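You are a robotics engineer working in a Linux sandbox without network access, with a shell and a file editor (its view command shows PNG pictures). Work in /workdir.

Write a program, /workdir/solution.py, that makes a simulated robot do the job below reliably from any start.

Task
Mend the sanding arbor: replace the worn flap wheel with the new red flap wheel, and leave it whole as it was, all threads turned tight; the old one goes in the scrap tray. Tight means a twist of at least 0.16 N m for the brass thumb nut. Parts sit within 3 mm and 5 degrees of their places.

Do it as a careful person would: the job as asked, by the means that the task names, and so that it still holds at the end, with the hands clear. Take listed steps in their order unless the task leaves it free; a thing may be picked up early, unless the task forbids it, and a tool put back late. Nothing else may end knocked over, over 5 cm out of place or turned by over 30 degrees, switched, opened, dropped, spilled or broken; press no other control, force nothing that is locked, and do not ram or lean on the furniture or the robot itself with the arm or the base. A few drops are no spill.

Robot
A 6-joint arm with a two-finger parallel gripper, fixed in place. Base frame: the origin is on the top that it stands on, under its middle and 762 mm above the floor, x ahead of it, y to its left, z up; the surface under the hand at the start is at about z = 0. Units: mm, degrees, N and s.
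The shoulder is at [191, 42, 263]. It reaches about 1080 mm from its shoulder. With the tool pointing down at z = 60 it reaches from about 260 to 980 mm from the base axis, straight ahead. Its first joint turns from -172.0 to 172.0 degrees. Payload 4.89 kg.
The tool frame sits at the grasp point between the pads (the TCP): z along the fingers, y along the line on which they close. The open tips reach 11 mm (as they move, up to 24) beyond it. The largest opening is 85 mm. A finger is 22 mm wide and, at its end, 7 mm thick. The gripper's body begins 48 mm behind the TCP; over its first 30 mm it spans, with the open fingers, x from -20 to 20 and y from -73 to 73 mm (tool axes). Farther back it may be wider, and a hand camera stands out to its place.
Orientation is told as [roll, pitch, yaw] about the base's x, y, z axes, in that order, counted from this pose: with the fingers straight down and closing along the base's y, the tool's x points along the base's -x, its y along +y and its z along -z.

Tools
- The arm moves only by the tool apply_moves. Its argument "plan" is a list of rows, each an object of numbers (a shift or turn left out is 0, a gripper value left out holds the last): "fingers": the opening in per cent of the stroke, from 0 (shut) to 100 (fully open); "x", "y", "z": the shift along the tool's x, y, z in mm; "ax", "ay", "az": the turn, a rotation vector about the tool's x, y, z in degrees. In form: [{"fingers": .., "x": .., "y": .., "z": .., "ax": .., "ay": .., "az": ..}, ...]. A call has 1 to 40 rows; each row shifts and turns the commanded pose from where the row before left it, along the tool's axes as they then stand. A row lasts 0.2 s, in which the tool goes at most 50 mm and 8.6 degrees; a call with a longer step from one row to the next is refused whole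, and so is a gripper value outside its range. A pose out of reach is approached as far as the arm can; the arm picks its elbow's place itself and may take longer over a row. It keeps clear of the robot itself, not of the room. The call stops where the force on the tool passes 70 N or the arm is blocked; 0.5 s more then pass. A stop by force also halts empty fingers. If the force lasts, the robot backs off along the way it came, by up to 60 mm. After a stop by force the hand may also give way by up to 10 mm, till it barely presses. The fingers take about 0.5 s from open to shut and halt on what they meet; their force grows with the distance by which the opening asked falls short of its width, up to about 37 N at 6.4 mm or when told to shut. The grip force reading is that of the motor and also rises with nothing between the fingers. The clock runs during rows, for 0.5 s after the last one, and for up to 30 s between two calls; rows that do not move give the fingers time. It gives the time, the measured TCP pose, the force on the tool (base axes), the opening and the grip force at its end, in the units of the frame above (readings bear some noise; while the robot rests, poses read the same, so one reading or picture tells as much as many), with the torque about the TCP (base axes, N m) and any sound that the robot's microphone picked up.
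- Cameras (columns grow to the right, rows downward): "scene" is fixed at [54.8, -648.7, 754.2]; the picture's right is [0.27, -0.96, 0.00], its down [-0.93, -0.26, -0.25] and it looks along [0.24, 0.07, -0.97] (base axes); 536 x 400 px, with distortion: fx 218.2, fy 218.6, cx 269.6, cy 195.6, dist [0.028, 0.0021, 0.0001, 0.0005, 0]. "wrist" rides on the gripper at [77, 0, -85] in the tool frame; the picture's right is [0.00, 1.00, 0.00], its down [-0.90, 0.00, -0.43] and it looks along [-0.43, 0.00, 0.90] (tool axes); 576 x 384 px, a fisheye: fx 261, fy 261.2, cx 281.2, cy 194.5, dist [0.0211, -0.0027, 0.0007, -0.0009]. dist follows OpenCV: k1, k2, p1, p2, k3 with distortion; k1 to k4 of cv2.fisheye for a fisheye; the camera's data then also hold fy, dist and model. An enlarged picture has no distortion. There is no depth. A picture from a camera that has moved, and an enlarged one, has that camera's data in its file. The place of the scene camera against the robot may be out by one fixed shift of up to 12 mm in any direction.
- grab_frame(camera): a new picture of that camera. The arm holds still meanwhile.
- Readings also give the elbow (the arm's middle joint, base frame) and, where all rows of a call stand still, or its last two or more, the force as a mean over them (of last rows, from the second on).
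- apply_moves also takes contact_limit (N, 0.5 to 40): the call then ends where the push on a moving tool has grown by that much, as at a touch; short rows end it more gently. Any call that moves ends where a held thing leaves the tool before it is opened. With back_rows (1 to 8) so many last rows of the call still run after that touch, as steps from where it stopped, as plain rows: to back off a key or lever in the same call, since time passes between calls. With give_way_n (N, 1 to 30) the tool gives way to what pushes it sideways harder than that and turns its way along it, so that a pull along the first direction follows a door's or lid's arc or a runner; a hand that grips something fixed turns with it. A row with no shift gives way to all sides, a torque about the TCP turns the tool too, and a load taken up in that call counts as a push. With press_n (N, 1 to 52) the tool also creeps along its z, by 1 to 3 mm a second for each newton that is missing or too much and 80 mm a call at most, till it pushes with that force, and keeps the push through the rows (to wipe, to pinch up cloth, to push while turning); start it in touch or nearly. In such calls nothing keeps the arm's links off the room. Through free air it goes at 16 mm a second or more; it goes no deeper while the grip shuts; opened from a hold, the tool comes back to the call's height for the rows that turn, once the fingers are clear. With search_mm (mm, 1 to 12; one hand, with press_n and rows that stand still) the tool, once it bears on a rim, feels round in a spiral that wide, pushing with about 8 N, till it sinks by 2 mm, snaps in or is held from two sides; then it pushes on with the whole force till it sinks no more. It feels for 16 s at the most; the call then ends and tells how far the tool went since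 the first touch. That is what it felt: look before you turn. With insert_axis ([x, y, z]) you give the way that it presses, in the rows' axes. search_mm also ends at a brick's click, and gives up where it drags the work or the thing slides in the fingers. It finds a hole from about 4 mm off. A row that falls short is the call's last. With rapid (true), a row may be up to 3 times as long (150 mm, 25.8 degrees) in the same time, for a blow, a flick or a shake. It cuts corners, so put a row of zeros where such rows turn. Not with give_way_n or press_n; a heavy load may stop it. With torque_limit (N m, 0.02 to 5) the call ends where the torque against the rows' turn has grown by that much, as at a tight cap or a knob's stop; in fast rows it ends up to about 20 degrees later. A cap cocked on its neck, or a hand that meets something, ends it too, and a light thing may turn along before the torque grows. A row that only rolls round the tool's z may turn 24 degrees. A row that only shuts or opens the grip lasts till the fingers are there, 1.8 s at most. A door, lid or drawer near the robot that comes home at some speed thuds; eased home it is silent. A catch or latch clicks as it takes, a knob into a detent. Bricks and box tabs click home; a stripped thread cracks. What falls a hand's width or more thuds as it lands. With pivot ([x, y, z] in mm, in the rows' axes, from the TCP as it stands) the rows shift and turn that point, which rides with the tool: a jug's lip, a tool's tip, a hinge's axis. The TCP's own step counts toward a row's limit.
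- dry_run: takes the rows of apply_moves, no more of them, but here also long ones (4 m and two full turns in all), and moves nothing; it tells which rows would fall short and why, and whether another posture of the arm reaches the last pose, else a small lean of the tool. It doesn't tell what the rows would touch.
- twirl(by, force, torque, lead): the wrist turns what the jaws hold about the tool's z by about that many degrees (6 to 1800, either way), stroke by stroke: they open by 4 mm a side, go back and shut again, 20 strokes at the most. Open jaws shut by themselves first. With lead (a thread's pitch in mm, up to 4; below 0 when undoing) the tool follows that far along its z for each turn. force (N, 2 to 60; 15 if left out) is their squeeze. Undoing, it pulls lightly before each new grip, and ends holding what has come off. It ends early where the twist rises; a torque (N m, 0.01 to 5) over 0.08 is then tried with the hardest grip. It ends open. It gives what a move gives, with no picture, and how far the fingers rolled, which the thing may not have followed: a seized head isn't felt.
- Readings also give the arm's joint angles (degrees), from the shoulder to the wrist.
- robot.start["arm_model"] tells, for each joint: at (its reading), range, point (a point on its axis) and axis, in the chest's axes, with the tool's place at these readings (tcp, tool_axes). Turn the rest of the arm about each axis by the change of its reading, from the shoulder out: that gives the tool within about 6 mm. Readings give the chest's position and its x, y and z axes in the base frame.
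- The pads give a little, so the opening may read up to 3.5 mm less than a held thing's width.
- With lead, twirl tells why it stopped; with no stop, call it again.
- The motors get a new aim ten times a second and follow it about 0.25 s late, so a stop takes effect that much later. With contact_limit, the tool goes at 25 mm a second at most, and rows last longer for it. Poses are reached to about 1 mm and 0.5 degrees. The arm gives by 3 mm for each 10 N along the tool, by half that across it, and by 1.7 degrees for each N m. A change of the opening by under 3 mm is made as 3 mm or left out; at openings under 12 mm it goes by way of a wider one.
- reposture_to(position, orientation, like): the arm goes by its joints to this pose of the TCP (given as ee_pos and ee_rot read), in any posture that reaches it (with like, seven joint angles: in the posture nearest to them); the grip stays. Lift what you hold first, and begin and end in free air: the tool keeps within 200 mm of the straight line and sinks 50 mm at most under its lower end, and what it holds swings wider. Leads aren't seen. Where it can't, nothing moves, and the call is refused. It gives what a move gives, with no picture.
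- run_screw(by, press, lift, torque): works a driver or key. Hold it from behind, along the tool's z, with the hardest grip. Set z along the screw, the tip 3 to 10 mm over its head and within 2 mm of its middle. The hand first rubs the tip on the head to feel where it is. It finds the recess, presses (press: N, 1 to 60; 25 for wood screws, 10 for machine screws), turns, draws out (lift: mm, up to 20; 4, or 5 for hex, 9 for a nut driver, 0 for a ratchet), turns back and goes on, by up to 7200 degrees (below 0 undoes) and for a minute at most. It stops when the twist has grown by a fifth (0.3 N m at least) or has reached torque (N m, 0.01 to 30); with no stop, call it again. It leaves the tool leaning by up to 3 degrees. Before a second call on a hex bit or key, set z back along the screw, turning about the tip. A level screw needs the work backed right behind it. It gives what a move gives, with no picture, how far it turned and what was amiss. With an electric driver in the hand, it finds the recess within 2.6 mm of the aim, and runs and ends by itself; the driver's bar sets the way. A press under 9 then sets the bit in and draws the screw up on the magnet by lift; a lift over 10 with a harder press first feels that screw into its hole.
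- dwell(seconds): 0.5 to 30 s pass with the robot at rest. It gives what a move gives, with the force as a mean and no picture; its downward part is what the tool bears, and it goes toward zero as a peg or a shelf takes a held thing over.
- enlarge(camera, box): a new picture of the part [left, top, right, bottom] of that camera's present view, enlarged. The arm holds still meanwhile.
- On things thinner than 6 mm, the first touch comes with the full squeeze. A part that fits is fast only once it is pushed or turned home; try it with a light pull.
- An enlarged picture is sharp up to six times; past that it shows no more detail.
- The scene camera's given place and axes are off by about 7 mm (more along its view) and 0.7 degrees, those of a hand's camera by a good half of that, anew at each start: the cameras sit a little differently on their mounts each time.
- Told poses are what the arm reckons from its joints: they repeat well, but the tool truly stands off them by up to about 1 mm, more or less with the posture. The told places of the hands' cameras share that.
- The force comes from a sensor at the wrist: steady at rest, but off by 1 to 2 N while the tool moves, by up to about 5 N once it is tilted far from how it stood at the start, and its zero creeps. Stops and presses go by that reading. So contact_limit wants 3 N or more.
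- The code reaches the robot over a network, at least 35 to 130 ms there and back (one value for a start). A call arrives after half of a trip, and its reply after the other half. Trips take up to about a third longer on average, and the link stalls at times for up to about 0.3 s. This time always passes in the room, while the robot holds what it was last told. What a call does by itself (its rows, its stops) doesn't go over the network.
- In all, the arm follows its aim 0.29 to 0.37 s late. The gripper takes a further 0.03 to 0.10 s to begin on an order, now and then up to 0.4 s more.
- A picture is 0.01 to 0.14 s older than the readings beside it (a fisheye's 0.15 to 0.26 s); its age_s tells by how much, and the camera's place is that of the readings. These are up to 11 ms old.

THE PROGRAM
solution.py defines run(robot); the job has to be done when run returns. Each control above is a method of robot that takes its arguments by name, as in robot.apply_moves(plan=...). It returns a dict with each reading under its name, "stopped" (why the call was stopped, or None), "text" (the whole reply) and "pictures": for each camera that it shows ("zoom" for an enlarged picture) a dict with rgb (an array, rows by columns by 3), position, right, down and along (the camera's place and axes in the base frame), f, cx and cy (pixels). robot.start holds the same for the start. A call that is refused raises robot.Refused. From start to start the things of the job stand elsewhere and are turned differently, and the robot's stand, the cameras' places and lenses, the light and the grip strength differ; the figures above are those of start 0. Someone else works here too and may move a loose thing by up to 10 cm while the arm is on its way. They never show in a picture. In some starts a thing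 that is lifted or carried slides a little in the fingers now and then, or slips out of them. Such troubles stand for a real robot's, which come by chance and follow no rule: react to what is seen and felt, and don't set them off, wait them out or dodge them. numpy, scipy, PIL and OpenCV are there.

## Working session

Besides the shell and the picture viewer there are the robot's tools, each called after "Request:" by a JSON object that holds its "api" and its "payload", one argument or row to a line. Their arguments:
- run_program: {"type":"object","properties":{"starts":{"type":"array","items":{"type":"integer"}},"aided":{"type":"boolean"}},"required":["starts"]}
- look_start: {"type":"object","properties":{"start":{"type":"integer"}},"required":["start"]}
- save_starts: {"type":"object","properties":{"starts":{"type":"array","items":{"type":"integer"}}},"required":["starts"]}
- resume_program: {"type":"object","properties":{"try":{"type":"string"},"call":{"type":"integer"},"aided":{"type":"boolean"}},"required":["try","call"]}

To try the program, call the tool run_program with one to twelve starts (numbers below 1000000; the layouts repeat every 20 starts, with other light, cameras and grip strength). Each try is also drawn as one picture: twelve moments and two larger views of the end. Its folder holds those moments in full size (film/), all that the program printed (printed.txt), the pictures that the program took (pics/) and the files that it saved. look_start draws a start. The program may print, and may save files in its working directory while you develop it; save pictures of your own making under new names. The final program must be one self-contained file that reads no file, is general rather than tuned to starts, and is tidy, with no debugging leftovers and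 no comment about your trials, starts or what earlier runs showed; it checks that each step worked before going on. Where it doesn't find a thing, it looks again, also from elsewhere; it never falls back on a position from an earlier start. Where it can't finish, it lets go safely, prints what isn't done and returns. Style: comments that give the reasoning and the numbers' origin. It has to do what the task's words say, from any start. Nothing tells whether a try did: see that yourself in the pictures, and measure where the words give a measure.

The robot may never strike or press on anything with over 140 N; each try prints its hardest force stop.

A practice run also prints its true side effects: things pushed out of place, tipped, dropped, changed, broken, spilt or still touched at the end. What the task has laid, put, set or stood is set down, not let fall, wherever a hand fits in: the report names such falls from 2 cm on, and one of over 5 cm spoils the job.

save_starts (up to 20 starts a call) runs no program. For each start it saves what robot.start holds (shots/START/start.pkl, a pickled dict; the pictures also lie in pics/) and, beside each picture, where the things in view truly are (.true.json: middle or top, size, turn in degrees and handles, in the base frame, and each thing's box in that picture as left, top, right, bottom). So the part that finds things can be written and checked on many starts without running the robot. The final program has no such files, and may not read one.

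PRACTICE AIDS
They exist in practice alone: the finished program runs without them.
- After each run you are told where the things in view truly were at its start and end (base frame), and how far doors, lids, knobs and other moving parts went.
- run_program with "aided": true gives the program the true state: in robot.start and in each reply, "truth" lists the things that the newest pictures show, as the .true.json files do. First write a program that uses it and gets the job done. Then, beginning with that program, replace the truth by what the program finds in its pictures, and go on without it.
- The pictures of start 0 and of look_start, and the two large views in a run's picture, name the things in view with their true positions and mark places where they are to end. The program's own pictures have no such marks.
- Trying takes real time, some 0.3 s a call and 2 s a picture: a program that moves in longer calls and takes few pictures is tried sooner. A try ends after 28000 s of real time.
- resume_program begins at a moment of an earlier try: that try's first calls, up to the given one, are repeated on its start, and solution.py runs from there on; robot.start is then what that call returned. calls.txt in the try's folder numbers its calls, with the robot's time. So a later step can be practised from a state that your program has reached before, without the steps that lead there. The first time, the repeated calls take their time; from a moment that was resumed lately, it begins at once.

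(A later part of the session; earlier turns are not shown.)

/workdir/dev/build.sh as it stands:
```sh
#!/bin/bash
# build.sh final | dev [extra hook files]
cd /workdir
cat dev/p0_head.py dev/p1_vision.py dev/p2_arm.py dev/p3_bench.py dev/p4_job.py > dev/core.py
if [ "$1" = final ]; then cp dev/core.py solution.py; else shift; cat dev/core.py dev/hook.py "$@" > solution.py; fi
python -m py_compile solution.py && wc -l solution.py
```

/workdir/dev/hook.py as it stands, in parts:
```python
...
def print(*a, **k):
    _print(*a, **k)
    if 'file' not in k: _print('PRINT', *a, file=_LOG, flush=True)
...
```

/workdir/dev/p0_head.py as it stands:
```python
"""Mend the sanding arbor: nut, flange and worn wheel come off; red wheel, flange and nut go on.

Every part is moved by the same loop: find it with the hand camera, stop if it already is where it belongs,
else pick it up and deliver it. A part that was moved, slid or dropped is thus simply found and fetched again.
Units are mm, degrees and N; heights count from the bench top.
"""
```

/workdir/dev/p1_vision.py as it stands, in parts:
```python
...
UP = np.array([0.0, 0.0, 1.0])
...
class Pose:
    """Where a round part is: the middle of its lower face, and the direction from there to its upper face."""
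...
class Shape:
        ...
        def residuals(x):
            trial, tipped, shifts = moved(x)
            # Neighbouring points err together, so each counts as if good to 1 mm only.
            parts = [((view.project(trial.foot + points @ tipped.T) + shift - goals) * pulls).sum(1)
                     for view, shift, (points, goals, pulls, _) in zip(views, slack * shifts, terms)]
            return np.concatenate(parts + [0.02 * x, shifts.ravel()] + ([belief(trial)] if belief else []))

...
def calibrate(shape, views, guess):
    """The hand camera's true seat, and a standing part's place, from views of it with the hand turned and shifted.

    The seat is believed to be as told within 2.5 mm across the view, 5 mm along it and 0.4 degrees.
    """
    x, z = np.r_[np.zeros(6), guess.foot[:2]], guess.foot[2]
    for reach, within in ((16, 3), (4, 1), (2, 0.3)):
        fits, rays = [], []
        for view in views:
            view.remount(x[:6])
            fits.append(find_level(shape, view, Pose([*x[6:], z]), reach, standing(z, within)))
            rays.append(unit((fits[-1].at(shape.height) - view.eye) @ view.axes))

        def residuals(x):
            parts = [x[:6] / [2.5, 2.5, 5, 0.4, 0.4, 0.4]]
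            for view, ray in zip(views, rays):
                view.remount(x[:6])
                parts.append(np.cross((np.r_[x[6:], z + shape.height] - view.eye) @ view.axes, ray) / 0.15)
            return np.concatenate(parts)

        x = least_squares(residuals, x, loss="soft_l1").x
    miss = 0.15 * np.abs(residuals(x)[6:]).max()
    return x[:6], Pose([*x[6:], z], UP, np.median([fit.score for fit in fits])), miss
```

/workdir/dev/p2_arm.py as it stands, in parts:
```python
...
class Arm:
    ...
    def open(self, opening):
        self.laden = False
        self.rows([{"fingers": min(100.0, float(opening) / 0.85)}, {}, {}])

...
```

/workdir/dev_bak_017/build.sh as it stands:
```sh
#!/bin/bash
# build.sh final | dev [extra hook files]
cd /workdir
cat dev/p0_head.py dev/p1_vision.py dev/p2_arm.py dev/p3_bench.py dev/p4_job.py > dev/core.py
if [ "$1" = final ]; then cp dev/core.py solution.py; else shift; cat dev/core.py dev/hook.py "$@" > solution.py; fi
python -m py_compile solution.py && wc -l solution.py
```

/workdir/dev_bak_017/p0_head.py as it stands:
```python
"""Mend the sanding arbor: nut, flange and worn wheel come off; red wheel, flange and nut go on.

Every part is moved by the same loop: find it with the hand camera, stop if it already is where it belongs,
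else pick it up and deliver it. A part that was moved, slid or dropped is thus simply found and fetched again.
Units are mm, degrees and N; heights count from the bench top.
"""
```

```bash
cd /workdir; dev/build.sh dev; ls runs | tail -30
```

```text
1481 solution.py
015_start5
015_start6
015_start7
015_start9
016_start20
016_start21
016_start23
016_start28
016_start30
016_start38
017_start41
017_start48
017_start50
017_start51
017_start53
017_start55
018_start23
018_start30
018_start61
018_start62
018_start64
018_start66
018_start67
018_start69
018_start72
018_start78
019_start72
020_start62
020_start64
020_start72
```

Request:
{"api": "run_program", "payload": {
  "starts": [100,103,107,110,118,14,17,19],
  "aided": true
}}

```text
start 100: the program ran to its end; ended at 700 s after 263 calls; force stops 0; side effects: none; picture: runs/022_start100/film.png
truly, at the start (base frame, mm): red flap wheel middle [235.0, -500.0, 27.0], turned 171.0 degrees; clamping flange middle [145.0, -720.0, 111.0], turned -90.0 degrees; brass thumb nut middle [145.0, -720.0, 125.0], turned -90.0 degrees; worn flap wheel middle [145.0, -720.0, 89.0], turned -90.0 degrees; scrap tray top [145.0, -925.0, 16.0], turned -90.0 degrees
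truly, at the end (base frame, mm): red flap wheel middle [145.0, -719.0, 89.0], turned 176.0 degrees; clamping flange middle [145.0, -719.0, 111.0], turned -113.0 degrees; brass thumb nut middle [145.0, -719.0, 125.0], turned -92.0 degrees; worn flap wheel middle [145.0, -923.0, 31.0], turned -30.0 degrees; scrap tray top [145.0, -925.0, 16.0], turned -90.0 degrees; arbor holder middle [145.0, -719.0, 69.0], turned -90.0 degrees; flap wheel board middle [200.0, -720.0, 15.0], turned -90.0 degrees; blue flap wheel middle [100.0, -530.0, 27.0], turned -90.0 degrees; scrap tray middle [145.0, -925.0, 30.0], turned -90.0 degrees; flap wheel leaflet middle [444.0, -703.0, 143.0], turned -91.0 degrees
truly, parts that move: drill power switch turns from 0 (shut) to 90 (open) degrees: 0 at the start, 0 to 0 on the way, 0 at the end; extraction switch turns from 0 (shut) to 90 (open) degrees: 0 at the start, 0 to 0 on the way, 0 at the end
done

start 103: the program ran to its end; ended at 656 s after 262 calls; force stops 0; side effects: none; picture: runs/022_start103/film.png
truly, at the start (base frame, mm): red flap wheel middle [298.0, -518.0, 27.0], turned -30.0 degrees; clamping flange middle [195.0, -670.0, 111.0], turned -90.0 degrees; brass thumb nut middle [195.0, -670.0, 125.0], turned -90.0 degrees; worn flap wheel middle [195.0, -670.0, 89.0], turned -90.0 degrees; scrap tray top [195.0, -875.0, 16.0], turned -90.0 degrees
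truly, at the end (base frame, mm): red flap wheel middle [194.0, -669.0, 89.0], turned -32.0 degrees; clamping flange middle [194.0, -669.0, 111.0], turned -113.0 degrees; brass thumb nut middle [194.0, -669.0, 125.0], turned -46.0 degrees; worn flap wheel middle [195.0, -873.0, 31.0], turned -90.0 degrees; scrap tray top [195.0, -876.0, 16.0], turned -90.0 degrees; arbor holder middle [194.0, -669.0, 69.0], turned -91.0 degrees; flap wheel board middle [250.0, -670.0, 15.0], turned -90.0 degrees; blue flap wheel middle [150.0, -480.0, 27.0], turned -90.0 degrees; scrap tray middle [195.0, -876.0, 30.0], turned -90.0 degrees; flap wheel leaflet middle [493.0, -686.0, 143.0], turned -90.0 degrees
truly, parts that move: drill power switch turns from 0 (shut) to 90 (open) degrees: 0 at the start, 0 to 0 on the way, 0 at the end; extraction switch turns from 0 (shut) to 90 (open) degrees: 0 at the start, 0 to 0 on the way, 0 at the end
done

start 107: the program ran to its end; ended at 676 s after 287 calls; force stops 0; side effects: none; picture: runs/022_start107/film.png
truly, at the start (base frame, mm): red flap wheel middle [118.0, -619.0, 27.0], turned -179.0 degrees; clamping flange middle [195.0, -720.0, 111.0], turned -90.0 degrees; brass thumb nut middle [195.0, -720.0, 125.0], turned -90.0 degrees; worn flap wheel middle [195.0, -720.0, 89.0], turned -90.0 degrees; scrap tray top [195.0, -925.0, 16.0], turned -90.0 degrees
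truly, at the end (base frame, mm): red flap wheel middle [195.0, -719.0, 89.0], turned -134.0 degrees; clamping flange middle [195.0, -719.0, 111.0], turned -87.0 degrees; brass thumb nut middle [195.0, -719.0, 125.0], turned -111.0 degrees; worn flap wheel middle [193.0, -914.0, 31.0], turned -23.0 degrees; scrap tray top [195.0, -925.0, 16.0], turned -90.0 degrees; arbor holder middle [195.0, -719.0, 69.0], turned -92.0 degrees; flap wheel board middle [250.0, -720.0, 15.0], turned -90.0 degrees; blue flap wheel middle [150.0, -530.0, 27.0], turned -90.0 degrees; scrap tray middle [195.0, -925.0, 30.0], turned -90.0 degrees; flap wheel leaflet middle [489.0, -720.0, 143.0], turned -90.0 degrees
truly, parts that move: drill power switch turns from 0 (shut) to 90 (open) degrees: 0 at the start, 0 to 0 on the way, 0 at the end; extraction switch turns from 0 (shut) to 90 (open) degrees: 0 at the start, 0 to 0 on the way, 0 at the end
clamping flange: the part slipped out of the fingers; looking again
red flap wheel: the part slipped out of the fingers; looking again
done

start 110: the program ran to its end; ended at 660 s after 286 calls; force stops 0; side effects: none; picture: runs/022_start110/film.png
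truly, at the start (base frame, mm): red flap wheel middle [225.0, -391.0, 27.0], turned -141.0 degrees; clamping flange middle [145.0, -670.0, 111.0], turned -90.0 degrees; brass thumb nut middle [145.0, -670.0, 125.0], turned -90.0 degrees; worn flap wheel middle [145.0, -670.0, 89.0], turned -90.0 degrees; scrap tray top [145.0, -875.0, 16.0], turned -90.0 degrees
truly, at the end (base frame, mm): red flap wheel middle [145.0, -669.0, 89.0], turned -142.0 degrees; clamping flange middle [145.0, -668.0, 111.0], turned -95.0 degrees; brass thumb nut middle [145.0, -668.0, 125.0], turned -89.0 degrees; worn flap wheel middle [141.0, -874.0, 31.0], turned -94.0 degrees; scrap tray top [145.0, -875.0, 16.0], turned -90.0 degrees; arbor holder middle [145.0, -668.0, 69.0], turned -91.0 degrees; flap wheel board middle [200.0, -670.0, 15.0], turned -90.0 degrees; blue flap wheel middle [100.0, -480.0, 27.0], turned -90.0 degrees; scrap tray middle [145.0, -875.0, 30.0], turned -90.0 degrees; flap wheel leaflet middle [439.0, -670.0, 143.0], turned -90.0 degrees
truly, parts that move: extraction switch turns from 0 (shut) to 90 (open) degrees: 0 at the start, 0 to 0 on the way, 0 at the end; drill power switch turns from 0 (shut) to 90 (open) degrees: 0 at the start, 0 to 0 on the way, 0 at the end
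clamping flange: the clamping flange is no longer where it was; looking again
done

start 118: the program ran to its end; ended at 693 s after 293 calls; force stops 0; side effects: none; picture: runs/022_start118/film.png
truly, at the start (base frame, mm): red flap wheel middle [84.0, 552.0, 27.0], turned -122.0 degrees; clamping flange middle [265.0, 612.0, 111.0], turned 45.0 degrees; brass thumb nut middle [265.0, 612.0, 125.0], turned 45.0 degrees; worn flap wheel middle [265.0, 612.0, 89.0], turned 45.0 degrees; scrap tray top [410.0, 757.0, 16.0], turned 45.0 degrees
truly, at the end (base frame, mm): red flap wheel middle [265.0, 612.0, 89.0], turned -122.0 degrees; clamping flange middle [265.0, 611.0, 111.0], turned 34.0 degrees; brass thumb nut middle [265.0, 611.0, 125.0], turned 141.0 degrees; worn flap wheel middle [410.0, 755.0, 31.0], turned 45.0 degrees; scrap tray top [410.0, 757.0, 16.0], turned 45.0 degrees; arbor holder middle [265.0, 611.0, 69.0], turned 45.0 degrees; flap wheel board middle [226.0, 651.0, 15.0], turned 45.0 degrees; blue flap wheel middle [163.0, 446.0, 27.0], turned 45.0 degrees; scrap tray middle [410.0, 757.0, 30.0], turned 45.0 degrees; flap wheel leaflet middle [57.0, 820.0, 143.0], turned 45.0 degrees
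truly, parts that move: extraction switch turns from 0 (shut) to 90 (open) degrees: 0 at the start, 0 to 0 on the way, 0 at the end; drill power switch turns from 0 (shut) to 90 (open) degrees: 0 at the start, 0 to 0 on the way, 0 at the end
done

start 14: the program ran to its end; ended at 760 s after 354 calls; force stops 0; side effects: none; picture: runs/022_start14/film.png
truly, at the start (base frame, mm): red flap wheel middle [210.0, -504.0, 27.0], turned -29.0 degrees; clamping flange middle [95.0, -670.0, 111.0], turned -90.0 degrees; brass thumb nut middle [95.0, -670.0, 125.0], turned -90.0 degrees; worn flap wheel middle [95.0, -670.0, 89.0], turned -90.0 degrees; scrap tray top [95.0, -875.0, 16.0], turned -90.0 degrees; arbor holder middle [95.0, -670.0, 69.0], turned -90.0 degrees; flap wheel board middle [150.0, -670.0, 15.0], turned -90.0 degrees; flap wheel leaflet middle [395.0, -768.0, 143.0], turned -90.0 degrees; blue flap wheel middle [50.0, -480.0, 27.0], turned -90.0 degrees; extraction switch middle [375.0, -352.0, 46.0], turned to 0.0 degrees (shut 0.0, open 90.0); scrap tray middle [95.0, -875.0, 30.0], turned -90.0 degrees
truly, at the end (base frame, mm): red flap wheel middle [95.0, -669.0, 89.0], turned -30.0 degrees; clamping flange middle [95.0, -669.0, 111.0], turned -166.0 degrees; brass thumb nut middle [95.0, -669.0, 125.0], turned -82.0 degrees; worn flap wheel middle [94.0, -872.0, 31.0], turned -90.0 degrees; scrap tray top [95.0, -875.0, 16.0], turned -90.0 degrees; arbor holder middle [95.0, -669.0, 69.0], turned -91.0 degrees; flap wheel board middle [150.0, -670.0, 15.0], turned -90.0 degrees; blue flap wheel middle [50.0, -480.0, 27.0], turned -90.0 degrees; scrap tray middle [95.0, -875.0, 30.0], turned -90.0 degrees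; flap wheel leaflet middle [395.0, -768.0, 143.0], turned -90.0 degrees
truly, parts that move: extraction switch turns from 0 (shut) to 90 (open) degrees: 0 at the start, 0 to 0 on the way, 0 at the end; drill power switch turns from 0 (shut) to 90 (open) degrees: 0 at the start, 0 to 0 on the way, 0 at the end
brass thumb nut: the part slipped out of the fingers; looking again
clamping flange: the clamping flange is no longer where it was; looking again
clamping flange: the part slipped out of the fingers; looking again
done

start 17: the program ran to its end; ended at 655 s after 256 calls; force stops 0; side effects: none; picture: runs/022_start17/film.png
truly, at the start (base frame, mm): red flap wheel middle [217.0, -388.0, 27.0], turned -71.0 degrees; clamping flange middle [145.0, -670.0, 111.0], turned -90.0 degrees; brass thumb nut middle [145.0, -670.0, 125.0], turned -90.0 degrees; worn flap wheel middle [145.0, -670.0, 89.0], turned -90.0 degrees; scrap tray top [145.0, -875.0, 16.0], turned -90.0 degrees; arbor holder middle [145.0, -670.0, 69.0], turned -90.0 degrees; blue flap wheel middle [100.0, -480.0, 27.0], turned -90.0 degrees; flap wheel board middle [200.0, -670.0, 15.0], turned -90.0 degrees; scrap tray middle [145.0, -875.0, 30.0], turned -90.0 degrees; flap wheel leaflet middle [439.0, -670.0, 143.0], turned -90.0 degrees
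truly, at the end (base frame, mm): red flap wheel middle [145.0, -669.0, 89.0], turned -72.0 degrees; clamping flange middle [144.0, -669.0, 111.0], turned -91.0 degrees; brass thumb nut middle [145.0, -669.0, 125.0], turned -15.0 degrees; worn flap wheel middle [145.0, -870.0, 31.0], turned -90.0 degrees; scrap tray top [145.0, -875.0, 16.0], turned -90.0 degrees; arbor holder middle [145.0, -669.0, 69.0], turned -91.0 degrees; flap wheel board middle [200.0, -670.0, 15.0], turned -90.0 degrees; blue flap wheel middle [100.0, -480.0, 27.0], turned -90.0 degrees; scrap tray middle [145.0, -875.0, 30.0], turned -90.0 degrees; flap wheel leaflet middle [439.0, -670.0, 143.0], turned -90.0 degrees
truly, parts that move: extraction switch turns from 0 (shut) to 90 (open) degrees: 0 at the start, 0 to 0 on the way, 0 at the end; drill power switch turns from 0 (shut) to 90 (open) degrees: 0 at the start, 0 to 0 on the way, 0 at the end
done

start 19: the program ran to its end; ended at 672 s after 281 calls; force stops 0; side effects: none; picture: runs/022_start19/film.png
truly, at the start (base frame, mm): red flap wheel middle [328.0, -578.0, 27.0], turned -3.0 degrees; clamping flange middle [245.0, -620.0, 111.0], turned -90.0 degrees; brass thumb nut middle [245.0, -620.0, 125.0], turned -90.0 degrees; worn flap wheel middle [245.0, -620.0, 89.0], turned -90.0 degrees; scrap tray top [245.0, -825.0, 16.0], turned -90.0 degrees; blue flap wheel middle [200.0, -430.0, 27.0], turned -90.0 degrees; drill bit middle [400.0, -169.0, 65.0], turned -90.0 degrees; extraction switch middle [525.0, -302.0, 46.0], turned to 0.0 degrees (shut 0.0, open 90.0); arbor holder middle [245.0, -620.0, 69.0], turned -90.0 degrees; flap wheel board middle [300.0, -620.0, 15.0], turned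 -90.0 degrees; drill bit middle [400.0, -117.0, 65.0], turned -90.0 degrees; drill power switch middle [525.0, -218.0, 46.0], turned to 0.0 degrees (shut 0.0, open 90.0); flap wheel leaflet middle [539.0, -620.0, 143.0], turned -90.0 degrees; drill bit middle [400.0, -91.0, 65.0], turned -90.0 degrees; bit stand middle [400.0, -130.0, 20.0], turned -90.0 degrees
truly, at the end (base frame, mm): red flap wheel middle [245.0, -618.0, 89.0], turned 145.0 degrees; clamping flange middle [245.0, -618.0, 111.0], turned -92.0 degrees; brass thumb nut middle [245.0, -618.0, 125.0], turned 19.0 degrees; worn flap wheel middle [244.0, -823.0, 31.0], turned -90.0 degrees; scrap tray top [245.0, -825.0, 16.0], turned -90.0 degrees; arbor holder middle [245.0, -618.0, 69.0], turned -93.0 degrees; flap wheel board middle [300.0, -620.0, 15.0], turned -90.0 degrees; blue flap wheel middle [200.0, -430.0, 27.0], turned -90.0 degrees; scrap tray middle [245.0, -825.0, 30.0], turned -90.0 degrees; flap wheel leaflet middle [539.0, -620.0, 143.0], turned -90.0 degrees
truly, parts that move: extraction switch turns from 0 (shut) to 90 (open) degrees: 0 at the start, 0 to 0 on the way, 0 at the end; drill power switch turns from 0 (shut) to 90 (open) degrees: 0 at the start, 0 to 0 on the way, 0 at the end
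brass thumb nut: the brass thumb nut is no longer where it was; looking again
done
```

```bash
cd /workdir; python - <<'E'
import glob,re,collections
S=collections.defaultdict(list)
for f in sorted(glob.glob('runs/022*/log.txt')):
    for l in open(f):
        m=re.match(r'\s+FIT (\S+) (.+?) \[.*score (\S+)',l)
        if m: S[(m[1],m[2])].append(float(m[3]))
        if 'CAL' in l: print(f[5:18],l.strip())
for k,v in sorted(S.items()): print(k,len(v),' '.join('%.2f'%x for x in sorted(v)[:6]),'... med %.2f'%sorted(v)[len(v)//2])
E
for s in 110 14 19; do echo == $s; grep -n -B6 -A3 "no longer" runs/022_start$s/log.txt | cut -c1-220; done
```

```text
022_start100/ CAL [3.19 2.07 1.51 -0.03 0.16 0.19] [145.8 -719.4 117.6] 0.70 miss 0.24 TRUE [145 -720 125] y-90 t0
022_start103/ CAL [-0.90 -2.68 7.42 0.14 0.11 0.07] [194.9 -671.3 117.6] 0.70 miss 0.28 TRUE [195 -670 125] y-90 t0
022_start107/ CAL [-1.45 -0.28 -7.45 0.05 -0.11 0.21] [194.4 -718.4 117.6] 0.63 miss 0.22 TRUE [195 -720 125] y-90 t0
022_start110/ CAL [4.84 1.06 4.24 -0.11 -0.15 -0.26] [144.7 -670.1 117.6] 0.70 miss 0.31 TRUE [145 -670 125] y-90 t0
022_start118/ CAL [-1.15 1.86 -3.09 0.22 0.42 0.18] [265.9 611.9 117.6] 0.58 miss 1.18 TRUE [265 612 125] y45 t0
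022_start118/ CAL [-1.02 1.92 -3.16 0.25 0.38 0.16] [266.0 611.8 117.6] 0.57 miss 0.15 TRUE [265 612 125] y45 t0
022_start14/l CAL [1.04 1.19 7.29 0.39 -0.20 -0.07] [94.7 -670.3 117.6] 0.61 miss 0.26 TRUE [95 -670 125] y-90 t0
022_start17/l CAL [-0.69 3.51 -1.04 0.14 0.16 -0.29] [145.0 -670.2 117.6] 0.66 miss 0.25 TRUE [145 -670 125] y-90 t0
022_start19/l CAL [6.43 2.34 -0.32 0.01 0.45 0.10] [244.9 -620.1 117.6] 0.67 miss 0.15 TRUE [245 -620 125] y-90 t0
('confirm<mount', 'clamping flange') 8 0.58 0.60 0.63 0.64 0.68 0.73 ... med 0.68
('confirm<mount', 'red flap wheel') 8 0.44 0.44 0.48 0.50 0.51 0.52 ... med 0.51
('confirm<mount', 'spindle') 8 0.40 0.41 0.42 0.47 0.48 0.52 ... med 0.48
('confirm<reach_for', 'brass thumb nut') 49 0.02 0.60 0.60 0.60 0.61 0.61 ... med 0.69
('confirm<reach_for', 'clamping flange') 38 0.02 0.03 0.49 0.57 0.59 0.59 ... med 0.72
('confirm<reach_for', 'red flap wheel') 18 0.51 0.53 0.54 0.55 0.56 0.58 ... med 0.63
('confirm<reach_for', 'worn flap wheel') 16 0.44 0.46 0.48 0.49 0.50 0.50 ... med 0.54
('find_arbor<run', 'brass thumb nut') 9 0.51 0.52 0.59 0.60 0.61 0.62 ... med 0.61
('inspect<locate', 'brass thumb nut') 34 -0.03 0.49 0.50 0.52 0.52 0.55 ... med 0.60
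('inspect<locate', 'clamping flange') 42 -0.01 -0.01 0.06 0.08 0.08 0.12 ... med 0.61
('inspect<locate', 'red flap wheel') 18 0.39 0.43 0.45 0.47 0.48 0.49 ... med 0.52
('inspect<locate', 'worn flap wheel') 17 0.39 0.42 0.43 0.44 0.45 0.46 ... med 0.51
('measure_in_hand<mount', 'brass thumb nut') 8 0.63 0.68 0.68 0.70 0.71 0.71 ... med 0.71
('measure_in_hand<mount', 'clamping flange') 8 0.56 0.67 0.72 0.73 0.74 0.76 ... med 0.74
('measure_in_hand<mount', 'red flap wheel') 8 0.47 0.52 0.57 0.58 0.58 0.60 ... med 0.58
('measure_in_hand<pick', 'brass thumb nut') 8 0.62 0.66 0.69 0.70 0.72 0.72 ... med 0.72
('measure_in_hand<pick', 'clamping flange') 9 0.69 0.73 0.74 0.77 0.78 0.80 ... med 0.78
('measure_in_hand<pick', 'red flap wheel') 9 0.50 0.54 0.57 0.58 0.58 0.61 ... med 0.58
== 110
103-174 384.5 apply close_look<inspect [280.2 -511.1 190.0] [0.0 -0.3 0.3] F [0.1 -0.1 -0.5] Mz 0.01 w 84.8     
104-    FIT inspect<locate clamping flange [172, 175] mid [242.2 -625.4 18.7] axis [-0.0 0.0] t0.0 score 0.71 TRUE [242 -625 19] y-120 t0 0.4s
105-177 386.7 apply plan_grip<pick [290.3 -625.3 190.0] [-0.1 0.0 -0.2] F [0.2 -0.3 -0.3] Mz 0.02 w 84.8     
106-181 388.5 apply reach_for<pick [242.8 -625.5 180.6] [-0.1 0.0 -9.9] F [-0.0 0.1 -0.5] Mz 0.02 w 40.4     
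107-182 393.9 apply reach_for<pick [242.0 -625.1 69.6] [0.4 0.0 -9.9] F [0.2 -0.2 0.0] Mz 0.02 w 40.4 contact_limit=8    
108-    FIT confirm<reach_for clamping flange [183] mid [256.1 -639.0 18.5] axis [-0.0 0.0] t0.0 score 0.02 TRUE [263 -528 19] y-94 t0 0.2s
109:PRINT clamping flange: the clamping flange is no longer where it was; looking again
110-184 395.6 apply open<recover [242.0 -625.2 69.6] [0.4 0.0 -9.9] F [0.2 -0.4 0.1] Mz 0.02 w 48.4     
111-185 397.2 apply recover<bring [241.7 -624.6 174.8] [0.4 0.0 -9.9] F [-0.0 0.1 0.1] Mz 0.0 w 48.4     
112-187 398.9 apply close_look<inspect [281.6 -510.7 189.6] [0.1 0.3 -0.3] F [-0.1 0.5 -0.5] Mz 0.0 w 85.2     
== 14
104-171 384.7 apply close_look<inspect [234.9 -493.6 190.2] [-0.1 0.1 -0.3] F [-0.1 0.2 -0.1] Mz -0.02 w 85.1     
105-    FIT inspect<locate clamping flange [169, 172] mid [194.3 -608.1 18.4] axis [-0.0 -0.0] t0.0 score 0.60 TRUE [194 -608 19] y-90 t0 0.4s
106-174 386.9 apply plan_grip<pick [241.8 -607.3 189.2] [0.0 -0.3 0.2] F [0.2 -0.6 -0.1] Mz 0.02 w 85.1     
107-178 388.8 apply reach_for<pick [194.1 -608.3 180.7] [0.2 0.2 -0.3] F [-0.1 -0.5 -0.1] Mz 0.0 w 40.9     
108-179 394.2 apply reach_for<pick [194.5 -608.4 69.9] [-0.2 0.0 0.2] F [-0.1 -0.6 0.2] Mz 0.01 w 40.9 contact_limit=8    
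109-    FIT confirm<reach_for clamping flange [180] mid [208.5 -594.1 18.5] axis [-0.0 -0.0] t0.0 score 0.03 TRUE [160 -694 19] y-89 t0 0.2s
110:PRINT clamping flange: the clamping flange is no longer where it was; looking again
111-181 395.9 apply open<recover [194.5 -608.4 70.0] [-0.2 0.0 0.2] F [-0.2 -0.5 0.3] Mz 0.01 w 48.7     
112-182 397.6 apply recover<bring [194.5 -608.3 175.0] [-0.2 0.0 0.2] F [0.0 -0.4 0.2] Mz 0.0 w 48.7     
113-184 399.3 apply close_look<inspect [233.2 -493.0 190.5] [-0.3 0.0 0.2] F [0.3 0.1 -0.1] Mz -0.01 w 85.1     
== 19
130-209 436.1 apply close_look<inspect [320.1 -391.4 189.9] [0.1 -0.1 0.2] F [0.0 0.1 0.2] Mz 0.0 w 85.3     
131-    FIT inspect<locate brass thumb nut [207, 210] mid [281.6 -505.5 20.2] axis [0.0 0.0] t0.0 score 0.58 TRUE [282 -505 20] y-110 t0 0.4s
132-212 438.3 apply plan_grip<pick [341.0 -506.0 190.6] [-0.1 0.2 -0.3] F [0.7 -1.6 0.3] Mz 0.0 w 85.3     
133-216 440.3 apply reach_for<pick [281.8 -505.6 179.7] [0.2 -0.1 -0.3] F [-0.7 -1.1 0.3] Mz -0.01 w 47.3     
134-217 445.7 apply reach_for<pick [281.7 -505.6 72.2] [-0.1 0.0 0.2] F [0.4 -0.9 0.6] Mz 0.02 w 47.3 contact_limit=8    
135-    FIT confirm<reach_for brass thumb nut [218] mid [295.5 -490.8 19.5] axis [0.0 0.0] t0.0 score 0.02 TRUE [214 -510 20] y-110 t0 0.2s
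136:PRINT brass thumb nut: the brass thumb nut is no longer where it was; looking again
137-219 447.4 apply open<recover [281.7 -505.6 72.2] [-0.1 0.0 0.2] F [0.3 -0.8 0.7] Mz 0.02 w 55.1     
138-220 449.1 apply recover<bring [281.5 -505.0 175.1] [-0.1 0.0 0.3] F [-0.4 -0.2 0.2] Mz -0.01 w 55.1     
139-222 450.9 apply close_look<inspect [320.0 -391.4 189.3] [-0.1 0.0 0.2] F [-0.6 -0.3 0.5] Mz 0.0 w 85.3     
```

```bash
cd /workdir; python - <<'E'
s=open('dev/p1_vision.py').read()
s=s.replace("""    miss = 0.15 * np.abs(residuals(x)[6:]).max()
    return x[:6], Pose([*x[6:], z], UP, np.median([fit.score for fit in fits])), miss""","""    # One view may be off, as with a glint on the metal; the loss above gives it little say.
    misses = np.sort(0.15 * np.linalg.norm(residuals(x)[6:].reshape(-1, 3), axis=1))
    return x[:6], Pose([*x[6:], z], UP, np.median([fit.score for fit in fits])), misses[:-1].max(initial=0)""")
open('dev/p1_vision.py','w').write(s)
E
dev/build.sh dev dev/h_flip.py
```

```text
1516 solution.py
```

Request:
{"api": "run_program", "payload": {
  "starts": [1,2,12,23,64,109],
  "aided": true
}}

```text
start 1: the program ran to its end; ended at 1090 s after 662 calls; force stops 0; side effects: none; picture: runs/023_start1/film.png
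truly, at the start (base frame, mm): red flap wheel middle [255.0, -381.0, 27.0], turned 31.0 degrees; clamping flange middle [195.0, -620.0, 111.0], turned -90.0 degrees; brass thumb nut middle [195.0, -620.0, 125.0], turned -90.0 degrees; worn flap wheel middle [195.0, -620.0, 89.0], turned -90.0 degrees; scrap tray top [195.0, -825.0, 16.0], turned -90.0 degrees; extraction switch middle [475.0, -302.0, 46.0], turned to 0.0 degrees (shut 0.0, open 90.0); flap wheel leaflet middle [497.0, -627.0, 143.0], turned -91.0 degrees; drill power switch middle [475.0, -218.0, 46.0], turned to 0.0 degrees (shut 0.0, open 90.0); drill bit middle [350.0, -169.0, 65.0], turned -90.0 degrees; drill bit middle [350.0, -117.0, 65.0], turned -90.0 degrees; blue flap wheel middle [150.0, -430.0, 27.0], turned -90.0 degrees; drill bit middle [350.0, -91.0, 65.0], turned -90.0 degrees; bit stand middle [350.0, -130.0, 20.0], turned -90.0 degrees; flap wheel board middle [250.0, -620.0, 15.0], turned -90.0 degrees; arbor holder middle [195.0, -620.0, 69.0], turned -90.0 degrees
truly, at the end (base frame, mm): red flap wheel middle [195.0, -619.0, 89.0], turned -140.0 degrees; clamping flange middle [195.0, -619.0, 111.0], turned 77.0 degrees; brass thumb nut middle [195.0, -619.0, 125.0], turned -103.0 degrees; worn flap wheel middle [195.0, -824.0, 31.0], turned -28.0 degrees; scrap tray top [195.0, -825.0, 16.0], turned -90.0 degrees; arbor holder middle [195.0, -619.0, 69.0], turned -93.0 degrees; flap wheel board middle [250.0, -620.0, 15.0], turned -90.0 degrees; blue flap wheel middle [150.0, -430.0, 27.0], turned -90.0 degrees; scrap tray middle [195.0, -825.0, 30.0], turned -90.0 degrees; flap wheel leaflet middle [497.0, -627.0, 143.0], turned -91.0 degrees
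truly, parts that move: extraction switch turns from 0 (shut) to 90 (open) degrees: 0 at the start, 0 to 0 on the way, 0 at the end; drill power switch turns from 0 (shut) to 90 (open) degrees: 0 at the start, 0 to 0 on the way, 0 at the end
brass thumb nut: the part slipped out of the fingers; looking again
clamping flange: the part slipped out of the fingers; looking again
worn flap wheel: the part slipped out of the fingers; looking again
red flap wheel: the part slipped out of the fingers; looking again
red flap wheel: the hand has no way to get there; looking again
clamping flange: the clamping flange is no longer where it was; looking again
done

start 2: the program ran to its end; ended at 1574 s after 883 calls; force stops 0; side effects: wheel coarse is still touched; picture: runs/023_start2/film.png
truly, at the start (base frame, mm): red flap wheel middle [356.0, -620.0, 27.0], turned 122.0 degrees; clamping flange middle [245.0, -720.0, 111.0], turned -90.0 degrees; brass thumb nut middle [245.0, -720.0, 125.0], turned -90.0 degrees; worn flap wheel middle [245.0, -720.0, 89.0], turned -90.0 degrees; scrap tray top [245.0, -925.0, 16.0], turned -90.0 degrees; drill bit middle [400.0, -269.0, 65.0], turned -90.0 degrees; drill bit middle [400.0, -217.0, 65.0], turned -90.0 degrees; drill bit middle [400.0, -191.0, 65.0], turned -90.0 degrees; drill power switch middle [525.0, -318.0, 46.0], turned to 0.0 degrees (shut 0.0, open 90.0); bit stand middle [400.0, -230.0, 20.0], turned -90.0 degrees; extraction switch middle [525.0, -402.0, 46.0], turned to 0.0 degrees (shut 0.0, open 90.0); blue flap wheel middle [200.0, -530.0, 27.0], turned -90.0 degrees; flap wheel leaflet middle [545.0, -676.0, 143.0], turned -89.0 degrees
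truly, at the end (base frame, mm): red flap wheel middle [245.0, -720.0, 89.0], turned 156.0 degrees; clamping flange middle [245.0, -719.0, 111.0], turned -21.0 degrees; brass thumb nut middle [235.0, -575.0, 27.0], turned 110.0 degrees; worn flap wheel middle [246.0, -922.0, 31.0], turned -138.0 degrees; scrap tray top [245.0, -925.0, 16.0], turned -90.0 degrees; blue flap wheel middle [199.0, -529.0, 27.0], turned -91.0 degrees; arbor holder middle [245.0, -720.0, 69.0], turned -90.0 degrees; flap wheel board middle [300.0, -720.0, 15.0], turned -90.0 degrees; flap wheel leaflet middle [545.0, -676.0, 143.0], turned -89.0 degrees; extraction switch middle [525.0, -402.0, 46.0], turned to 0.0 degrees (shut 0.0, open 90.0); scrap tray middle [245.0, -925.0, 30.0], turned -90.0 degrees; drill bit middle [400.0, -269.0, 65.0], turned -90.0 degrees; bit stand middle [400.0, -230.0, 20.0], turned -90.0 degrees; drill power switch middle [525.0, -318.0, 46.0], turned to 0.0 degrees (shut 0.0, open 90.0); drill bit middle [400.0, -217.0, 65.0], turned -90.0 degrees; drill bit middle [400.0, -191.0, 65.0], turned -90.0 degrees
truly, parts that move: drill power switch turns from 0 (shut) to 90 (open) degrees: 0 at the start, 0 to 0 on the way, 0 at the end; extraction switch turns from 0 (shut) to 90 (open) degrees: 0 at the start, 0 to 0 on the way, 0 at the end
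brass thumb nut: the part slipped out of the fingers; looking again
clamping flange: the part slipped out of the fingers; looking again
worn flap wheel: the part slipped out of the fingers; looking again
red flap wheel: the part slipped out of the fingers; looking again
clamping flange: the part slipped out of the fingers; looking again
brass thumb nut: the part slipped out of the fingers; looking again
brass thumb nut: the fingers met something on the way down to the brass thumb nut; looking again
brass thumb nut: the fingers met something on the way down to the brass thumb nut; looking again
brass thumb nut: the fingers met something on the way down to the brass thumb nut; looking again
brass thumb nut: the fingers met something on the way down to the brass thumb nut; looking again
brass thumb nut: the fingers closed to 15.1 mm, not on the brass thumb nut; looking again
brass thumb nut: the fingers met something on the way down to the brass thumb nut; looking again
brass thumb nut: the fingers closed to 15.1 mm, not on the brass thumb nut; looking again
brass thumb nut: the fingers met something on the way down to the brass thumb nut; looking again
brass thumb nut: the fingers met something on the way down to the brass thumb nut; looking again
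brass thumb nut: the fingers closed to 15.1 mm, not on the brass thumb nut; looking again
brass thumb nut: the fingers met something on the way down to the brass thumb nut; looking again
brass thumb nut: the fingers closed to 14.8 mm, not on the brass thumb nut; looking again
brass thumb nut: the fingers met something on the way down to the brass thumb nut; looking again
the brass thumb nut couldn't be put in its place. Not done: put on the nut, tighten the nut

start 12: the program ran to its end; ended at 988 s after 442 calls; force stops 0; side effects: none; picture: runs/023_start12/film.png
truly, at the start (base frame, mm): red flap wheel middle [3.0, -732.0, 27.0], turned 8.0 degrees; clamping flange middle [95.0, -720.0, 111.0], turned -90.0 degrees; brass thumb nut middle [95.0, -720.0, 125.0], turned -90.0 degrees; worn flap wheel middle [95.0, -720.0, 89.0], turned -90.0 degrees; scrap tray top [95.0, -925.0, 16.0], turned -90.0 degrees; blue flap wheel middle [50.0, -530.0, 27.0], turned -90.0 degrees; arbor holder middle [95.0, -720.0, 69.0], turned -90.0 degrees; flap wheel board middle [150.0, -720.0, 15.0], turned -90.0 degrees; drill bit middle [250.0, -269.0, 65.0], turned -90.0 degrees; extraction switch middle [375.0, -402.0, 46.0], turned to 0.0 degrees (shut 0.0, open 90.0); flap wheel leaflet middle [389.0, -720.0, 143.0], turned -90.0 degrees; drill bit middle [250.0, -217.0, 65.0], turned -90.0 degrees
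truly, at the end (base frame, mm): red flap wheel middle [94.0, -720.0, 89.0], turned 16.0 degrees; clamping flange middle [94.0, -720.0, 111.0], turned 94.0 degrees; brass thumb nut middle [94.0, -720.0, 125.0], turned -109.0 degrees; worn flap wheel middle [134.0, -612.0, 48.0], turned 33.0 degrees; scrap tray top [141.0, -663.0, 64.0], turned -125.0 degrees; scrap tray middle [146.0, -655.0, 74.0], turned -125.0 degrees; arbor holder middle [94.0, -720.0, 69.0], turned -91.0 degrees; flap wheel board middle [150.0, -720.0, 15.0], turned -90.0 degrees; blue flap wheel middle [50.0, -530.0, 27.0], turned -90.0 degrees; flap wheel leaflet middle [389.0, -720.0, 143.0], turned -90.0 degrees
truly, parts that move: extraction switch turns from 0 (shut) to 90 (open) degrees: 0 at the start, 0 to 0 on the way, 0 at the end; drill power switch turns from 0 (shut) to 90 (open) degrees: 0 at the start, 0 to 0 on the way, 0 at the end
brass thumb nut: the part slipped out of the fingers; looking again
clamping flange: the part slipped out of the fingers; looking again
worn flap wheel: the part slipped out of the fingers; looking again
red flap wheel: the part slipped out of the fingers; looking again
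brass thumb nut: something is in the way of the brass thumb nut; looking again
brass thumb nut: the part slipped out of the fingers; looking again
brass thumb nut: the fingers met something on the way down to the brass thumb nut; looking again
brass thumb nut: the fingers met something on the way down to the brass thumb nut; looking again
done

start 23: the program ran to its end; ended at 1036 s after 506 calls; force stops 0; side effects: none; picture: runs/023_start23/film.png
truly, at the start (base frame, mm): red flap wheel middle [298.0, -518.0, 27.0], turned -30.0 degrees; clamping flange middle [195.0, -670.0, 111.0], turned -90.0 degrees; brass thumb nut middle [195.0, -670.0, 125.0], turned -90.0 degrees; worn flap wheel middle [195.0, -670.0, 89.0], turned -90.0 degrees; scrap tray top [195.0, -875.0, 16.0], turned -90.0 degrees; blue flap wheel middle [150.0, -480.0, 27.0], turned -90.0 degrees; drill bit middle [350.0, -219.0, 65.0], turned -90.0 degrees; extraction switch middle [475.0, -352.0, 46.0], turned to 0.0 degrees (shut 0.0, open 90.0); drill bit middle [350.0, -167.0, 65.0], turned -90.0 degrees; drill power switch middle [475.0, -268.0, 46.0], turned to 0.0 degrees (shut 0.0, open 90.0); arbor holder middle [195.0, -670.0, 69.0], turned -90.0 degrees; drill bit middle [350.0, -141.0, 65.0], turned -90.0 degrees; flap wheel leaflet middle [493.0, -686.0, 143.0], turned -90.0 degrees; flap wheel board middle [250.0, -670.0, 15.0], turned -90.0 degrees; bit stand middle [350.0, -180.0, 20.0], turned -90.0 degrees
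truly, at the end (base frame, mm): red flap wheel middle [196.0, -668.0, 89.0], turned 127.0 degrees; clamping flange middle [196.0, -667.0, 111.0], turned -164.0 degrees; brass thumb nut middle [196.0, -667.0, 125.0], turned 36.0 degrees; worn flap wheel middle [195.0, -873.0, 31.0], turned 5.0 degrees; scrap tray top [195.0, -875.0, 16.0], turned -90.0 degrees; arbor holder middle [196.0, -667.0, 69.0], turned -95.0 degrees; flap wheel board middle [250.0, -670.0, 15.0], turned -90.0 degrees; blue flap wheel middle [150.0, -480.0, 27.0], turned -90.0 degrees; scrap tray middle [195.0, -875.0, 30.0], turned -90.0 degrees; flap wheel leaflet middle [493.0, -686.0, 143.0], turned -90.0 degrees
truly, parts that move: extraction switch turns from 0 (shut) to 90 (open) degrees: 0 at the start, 0 to 0 on the way, 0 at the end; drill power switch turns from 0 (shut) to 90 (open) degrees: 0 at the start, 0 to 0 on the way, 0 at the end
brass thumb nut: the part slipped out of the fingers; looking again
clamping flange: the part slipped out of the fingers; looking again
worn flap wheel: the part slipped out of the fingers; looking again
red flap wheel: the part slipped out of the fingers; looking again
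red flap wheel: the part slipped out of the fingers; looking again
red flap wheel: the part slipped out of the fingers; looking again
red flap wheel: the fingers closed to 62.9 mm, not on the red flap wheel; looking again
done

start 64: the program ran to its end; ended at 1068 s after 507 calls; force stops 0; side effects: none; picture: runs/023_start64/film.png
truly, at the start (base frame, mm): red flap wheel middle [316.0, -450.0, 27.0], turned 103.0 degrees; clamping flange middle [195.0, -670.0, 111.0], turned -90.0 degrees; brass thumb nut middle [195.0, -670.0, 125.0], turned -90.0 degrees; worn flap wheel middle [195.0, -670.0, 89.0], turned -90.0 degrees; scrap tray top [195.0, -875.0, 16.0], turned -90.0 degrees; blue flap wheel middle [150.0, -480.0, 27.0], turned -90.0 degrees; arbor holder middle [195.0, -670.0, 69.0], turned -90.0 degrees; flap wheel board middle [250.0, -670.0, 15.0], turned -90.0 degrees
truly, at the end (base frame, mm): red flap wheel middle [194.0, -669.0, 89.0], turned 142.0 degrees; clamping flange middle [194.0, -669.0, 111.0], turned 65.0 degrees; brass thumb nut middle [194.0, -669.0, 125.0], turned -47.0 degrees; worn flap wheel middle [196.0, -869.0, 31.0], turned -59.0 degrees; scrap tray top [195.0, -875.0, 16.0], turned -90.0 degrees; arbor holder middle [194.0, -669.0, 69.0], turned -93.0 degrees; flap wheel board middle [250.0, -670.0, 15.0], turned -90.0 degrees; blue flap wheel middle [150.0, -480.0, 27.0], turned -90.0 degrees; scrap tray middle [195.0, -875.0, 30.0], turned -90.0 degrees; flap wheel leaflet middle [490.0, -670.0, 143.0], turned -90.0 degrees
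truly, parts that move: extraction switch turns from 0 (shut) to 90 (open) degrees: 0 at the start, 0 to 0 on the way, 0 at the end; drill power switch turns from 0 (shut) to 90 (open) degrees: 0 at the start, 0 to 0 on the way, 0 at the end
brass thumb nut: the part slipped out of the fingers; looking again
clamping flange: the part slipped out of the fingers; looking again
worn flap wheel: the part slipped out of the fingers; looking again
red flap wheel: the part slipped out of the fingers; looking again
red flap wheel: the red flap wheel doesn't sit in the fingers as it should; looking again
red flap wheel: the part slipped out of the fingers; looking again
done

start 109: the program ran to its end; ended at 601 s after 491 calls; force stops 0; side effects: none; picture: runs/023_start109/film.png
truly, at the start (base frame, mm): red flap wheel middle [320.0, -504.0, 27.0], turned 106.0 degrees; clamping flange middle [245.0, -620.0, 111.0], turned -90.0 degrees; brass thumb nut middle [245.0, -620.0, 125.0], turned -90.0 degrees; worn flap wheel middle [245.0, -620.0, 89.0], turned -90.0 degrees; scrap tray top [245.0, -825.0, 16.0], turned -90.0 degrees
truly, at the end (base frame, mm): red flap wheel middle [320.0, -504.0, 27.0], turned 106.0 degrees; clamping flange middle [366.0, -652.0, 19.0], turned 115.0 degrees; brass thumb nut middle [159.0, -704.0, 20.0], turned -50.0 degrees; worn flap wheel middle [318.0, -361.0, 27.0], turned 112.0 degrees; scrap tray top [245.0, -825.0, 16.0], turned -90.0 degrees; blue flap wheel middle [200.0, -430.0, 27.0], turned -90.0 degrees; drill bit middle [400.0, -169.0, 65.0], turned -90.0 degrees; extraction switch middle [525.0, -302.0, 46.0], turned to 0.0 degrees (shut 0.0, open 90.0); bit stand middle [400.0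, -130.0, 20.0], turned -90.0 degrees; drill bit middle [400.0, -117.0, 65.0], turned -90.0 degrees; drill power switch middle [525.0, -218.0, 46.0], turned to 0.0 degrees (shut 0.0, open 90.0); flap wheel board middle [300.0, -620.0, 15.0], turned -90.0 degrees; arbor holder middle [245.0, -619.0, 69.0], turned -90.0 degrees; drill bit middle [400.0, -91.0, 65.0], turned -90.0 degrees; flap wheel leaflet middle [544.0, -595.0, 143.0], turned -90.0 degrees
truly, parts that move: drill power switch turns from 0 (shut) to 90 (open) degrees: 0 at the start, 0 to 0 on the way, 0 at the end; extraction switch turns from 0 (shut) to 90 (open) degrees: 0 at the start, 0 to 0 on the way, 0 at the end
brass thumb nut: the part slipped out of the fingers; looking again
clamping flange: the part slipped out of the fingers; looking again
worn flap wheel: the part slipped out of the fingers; looking again
the worn flap wheel wasn't found. Not done: put the worn wheel in the tray, put on the red wheel, put on the flange, put on the nut, tighten the nut
```

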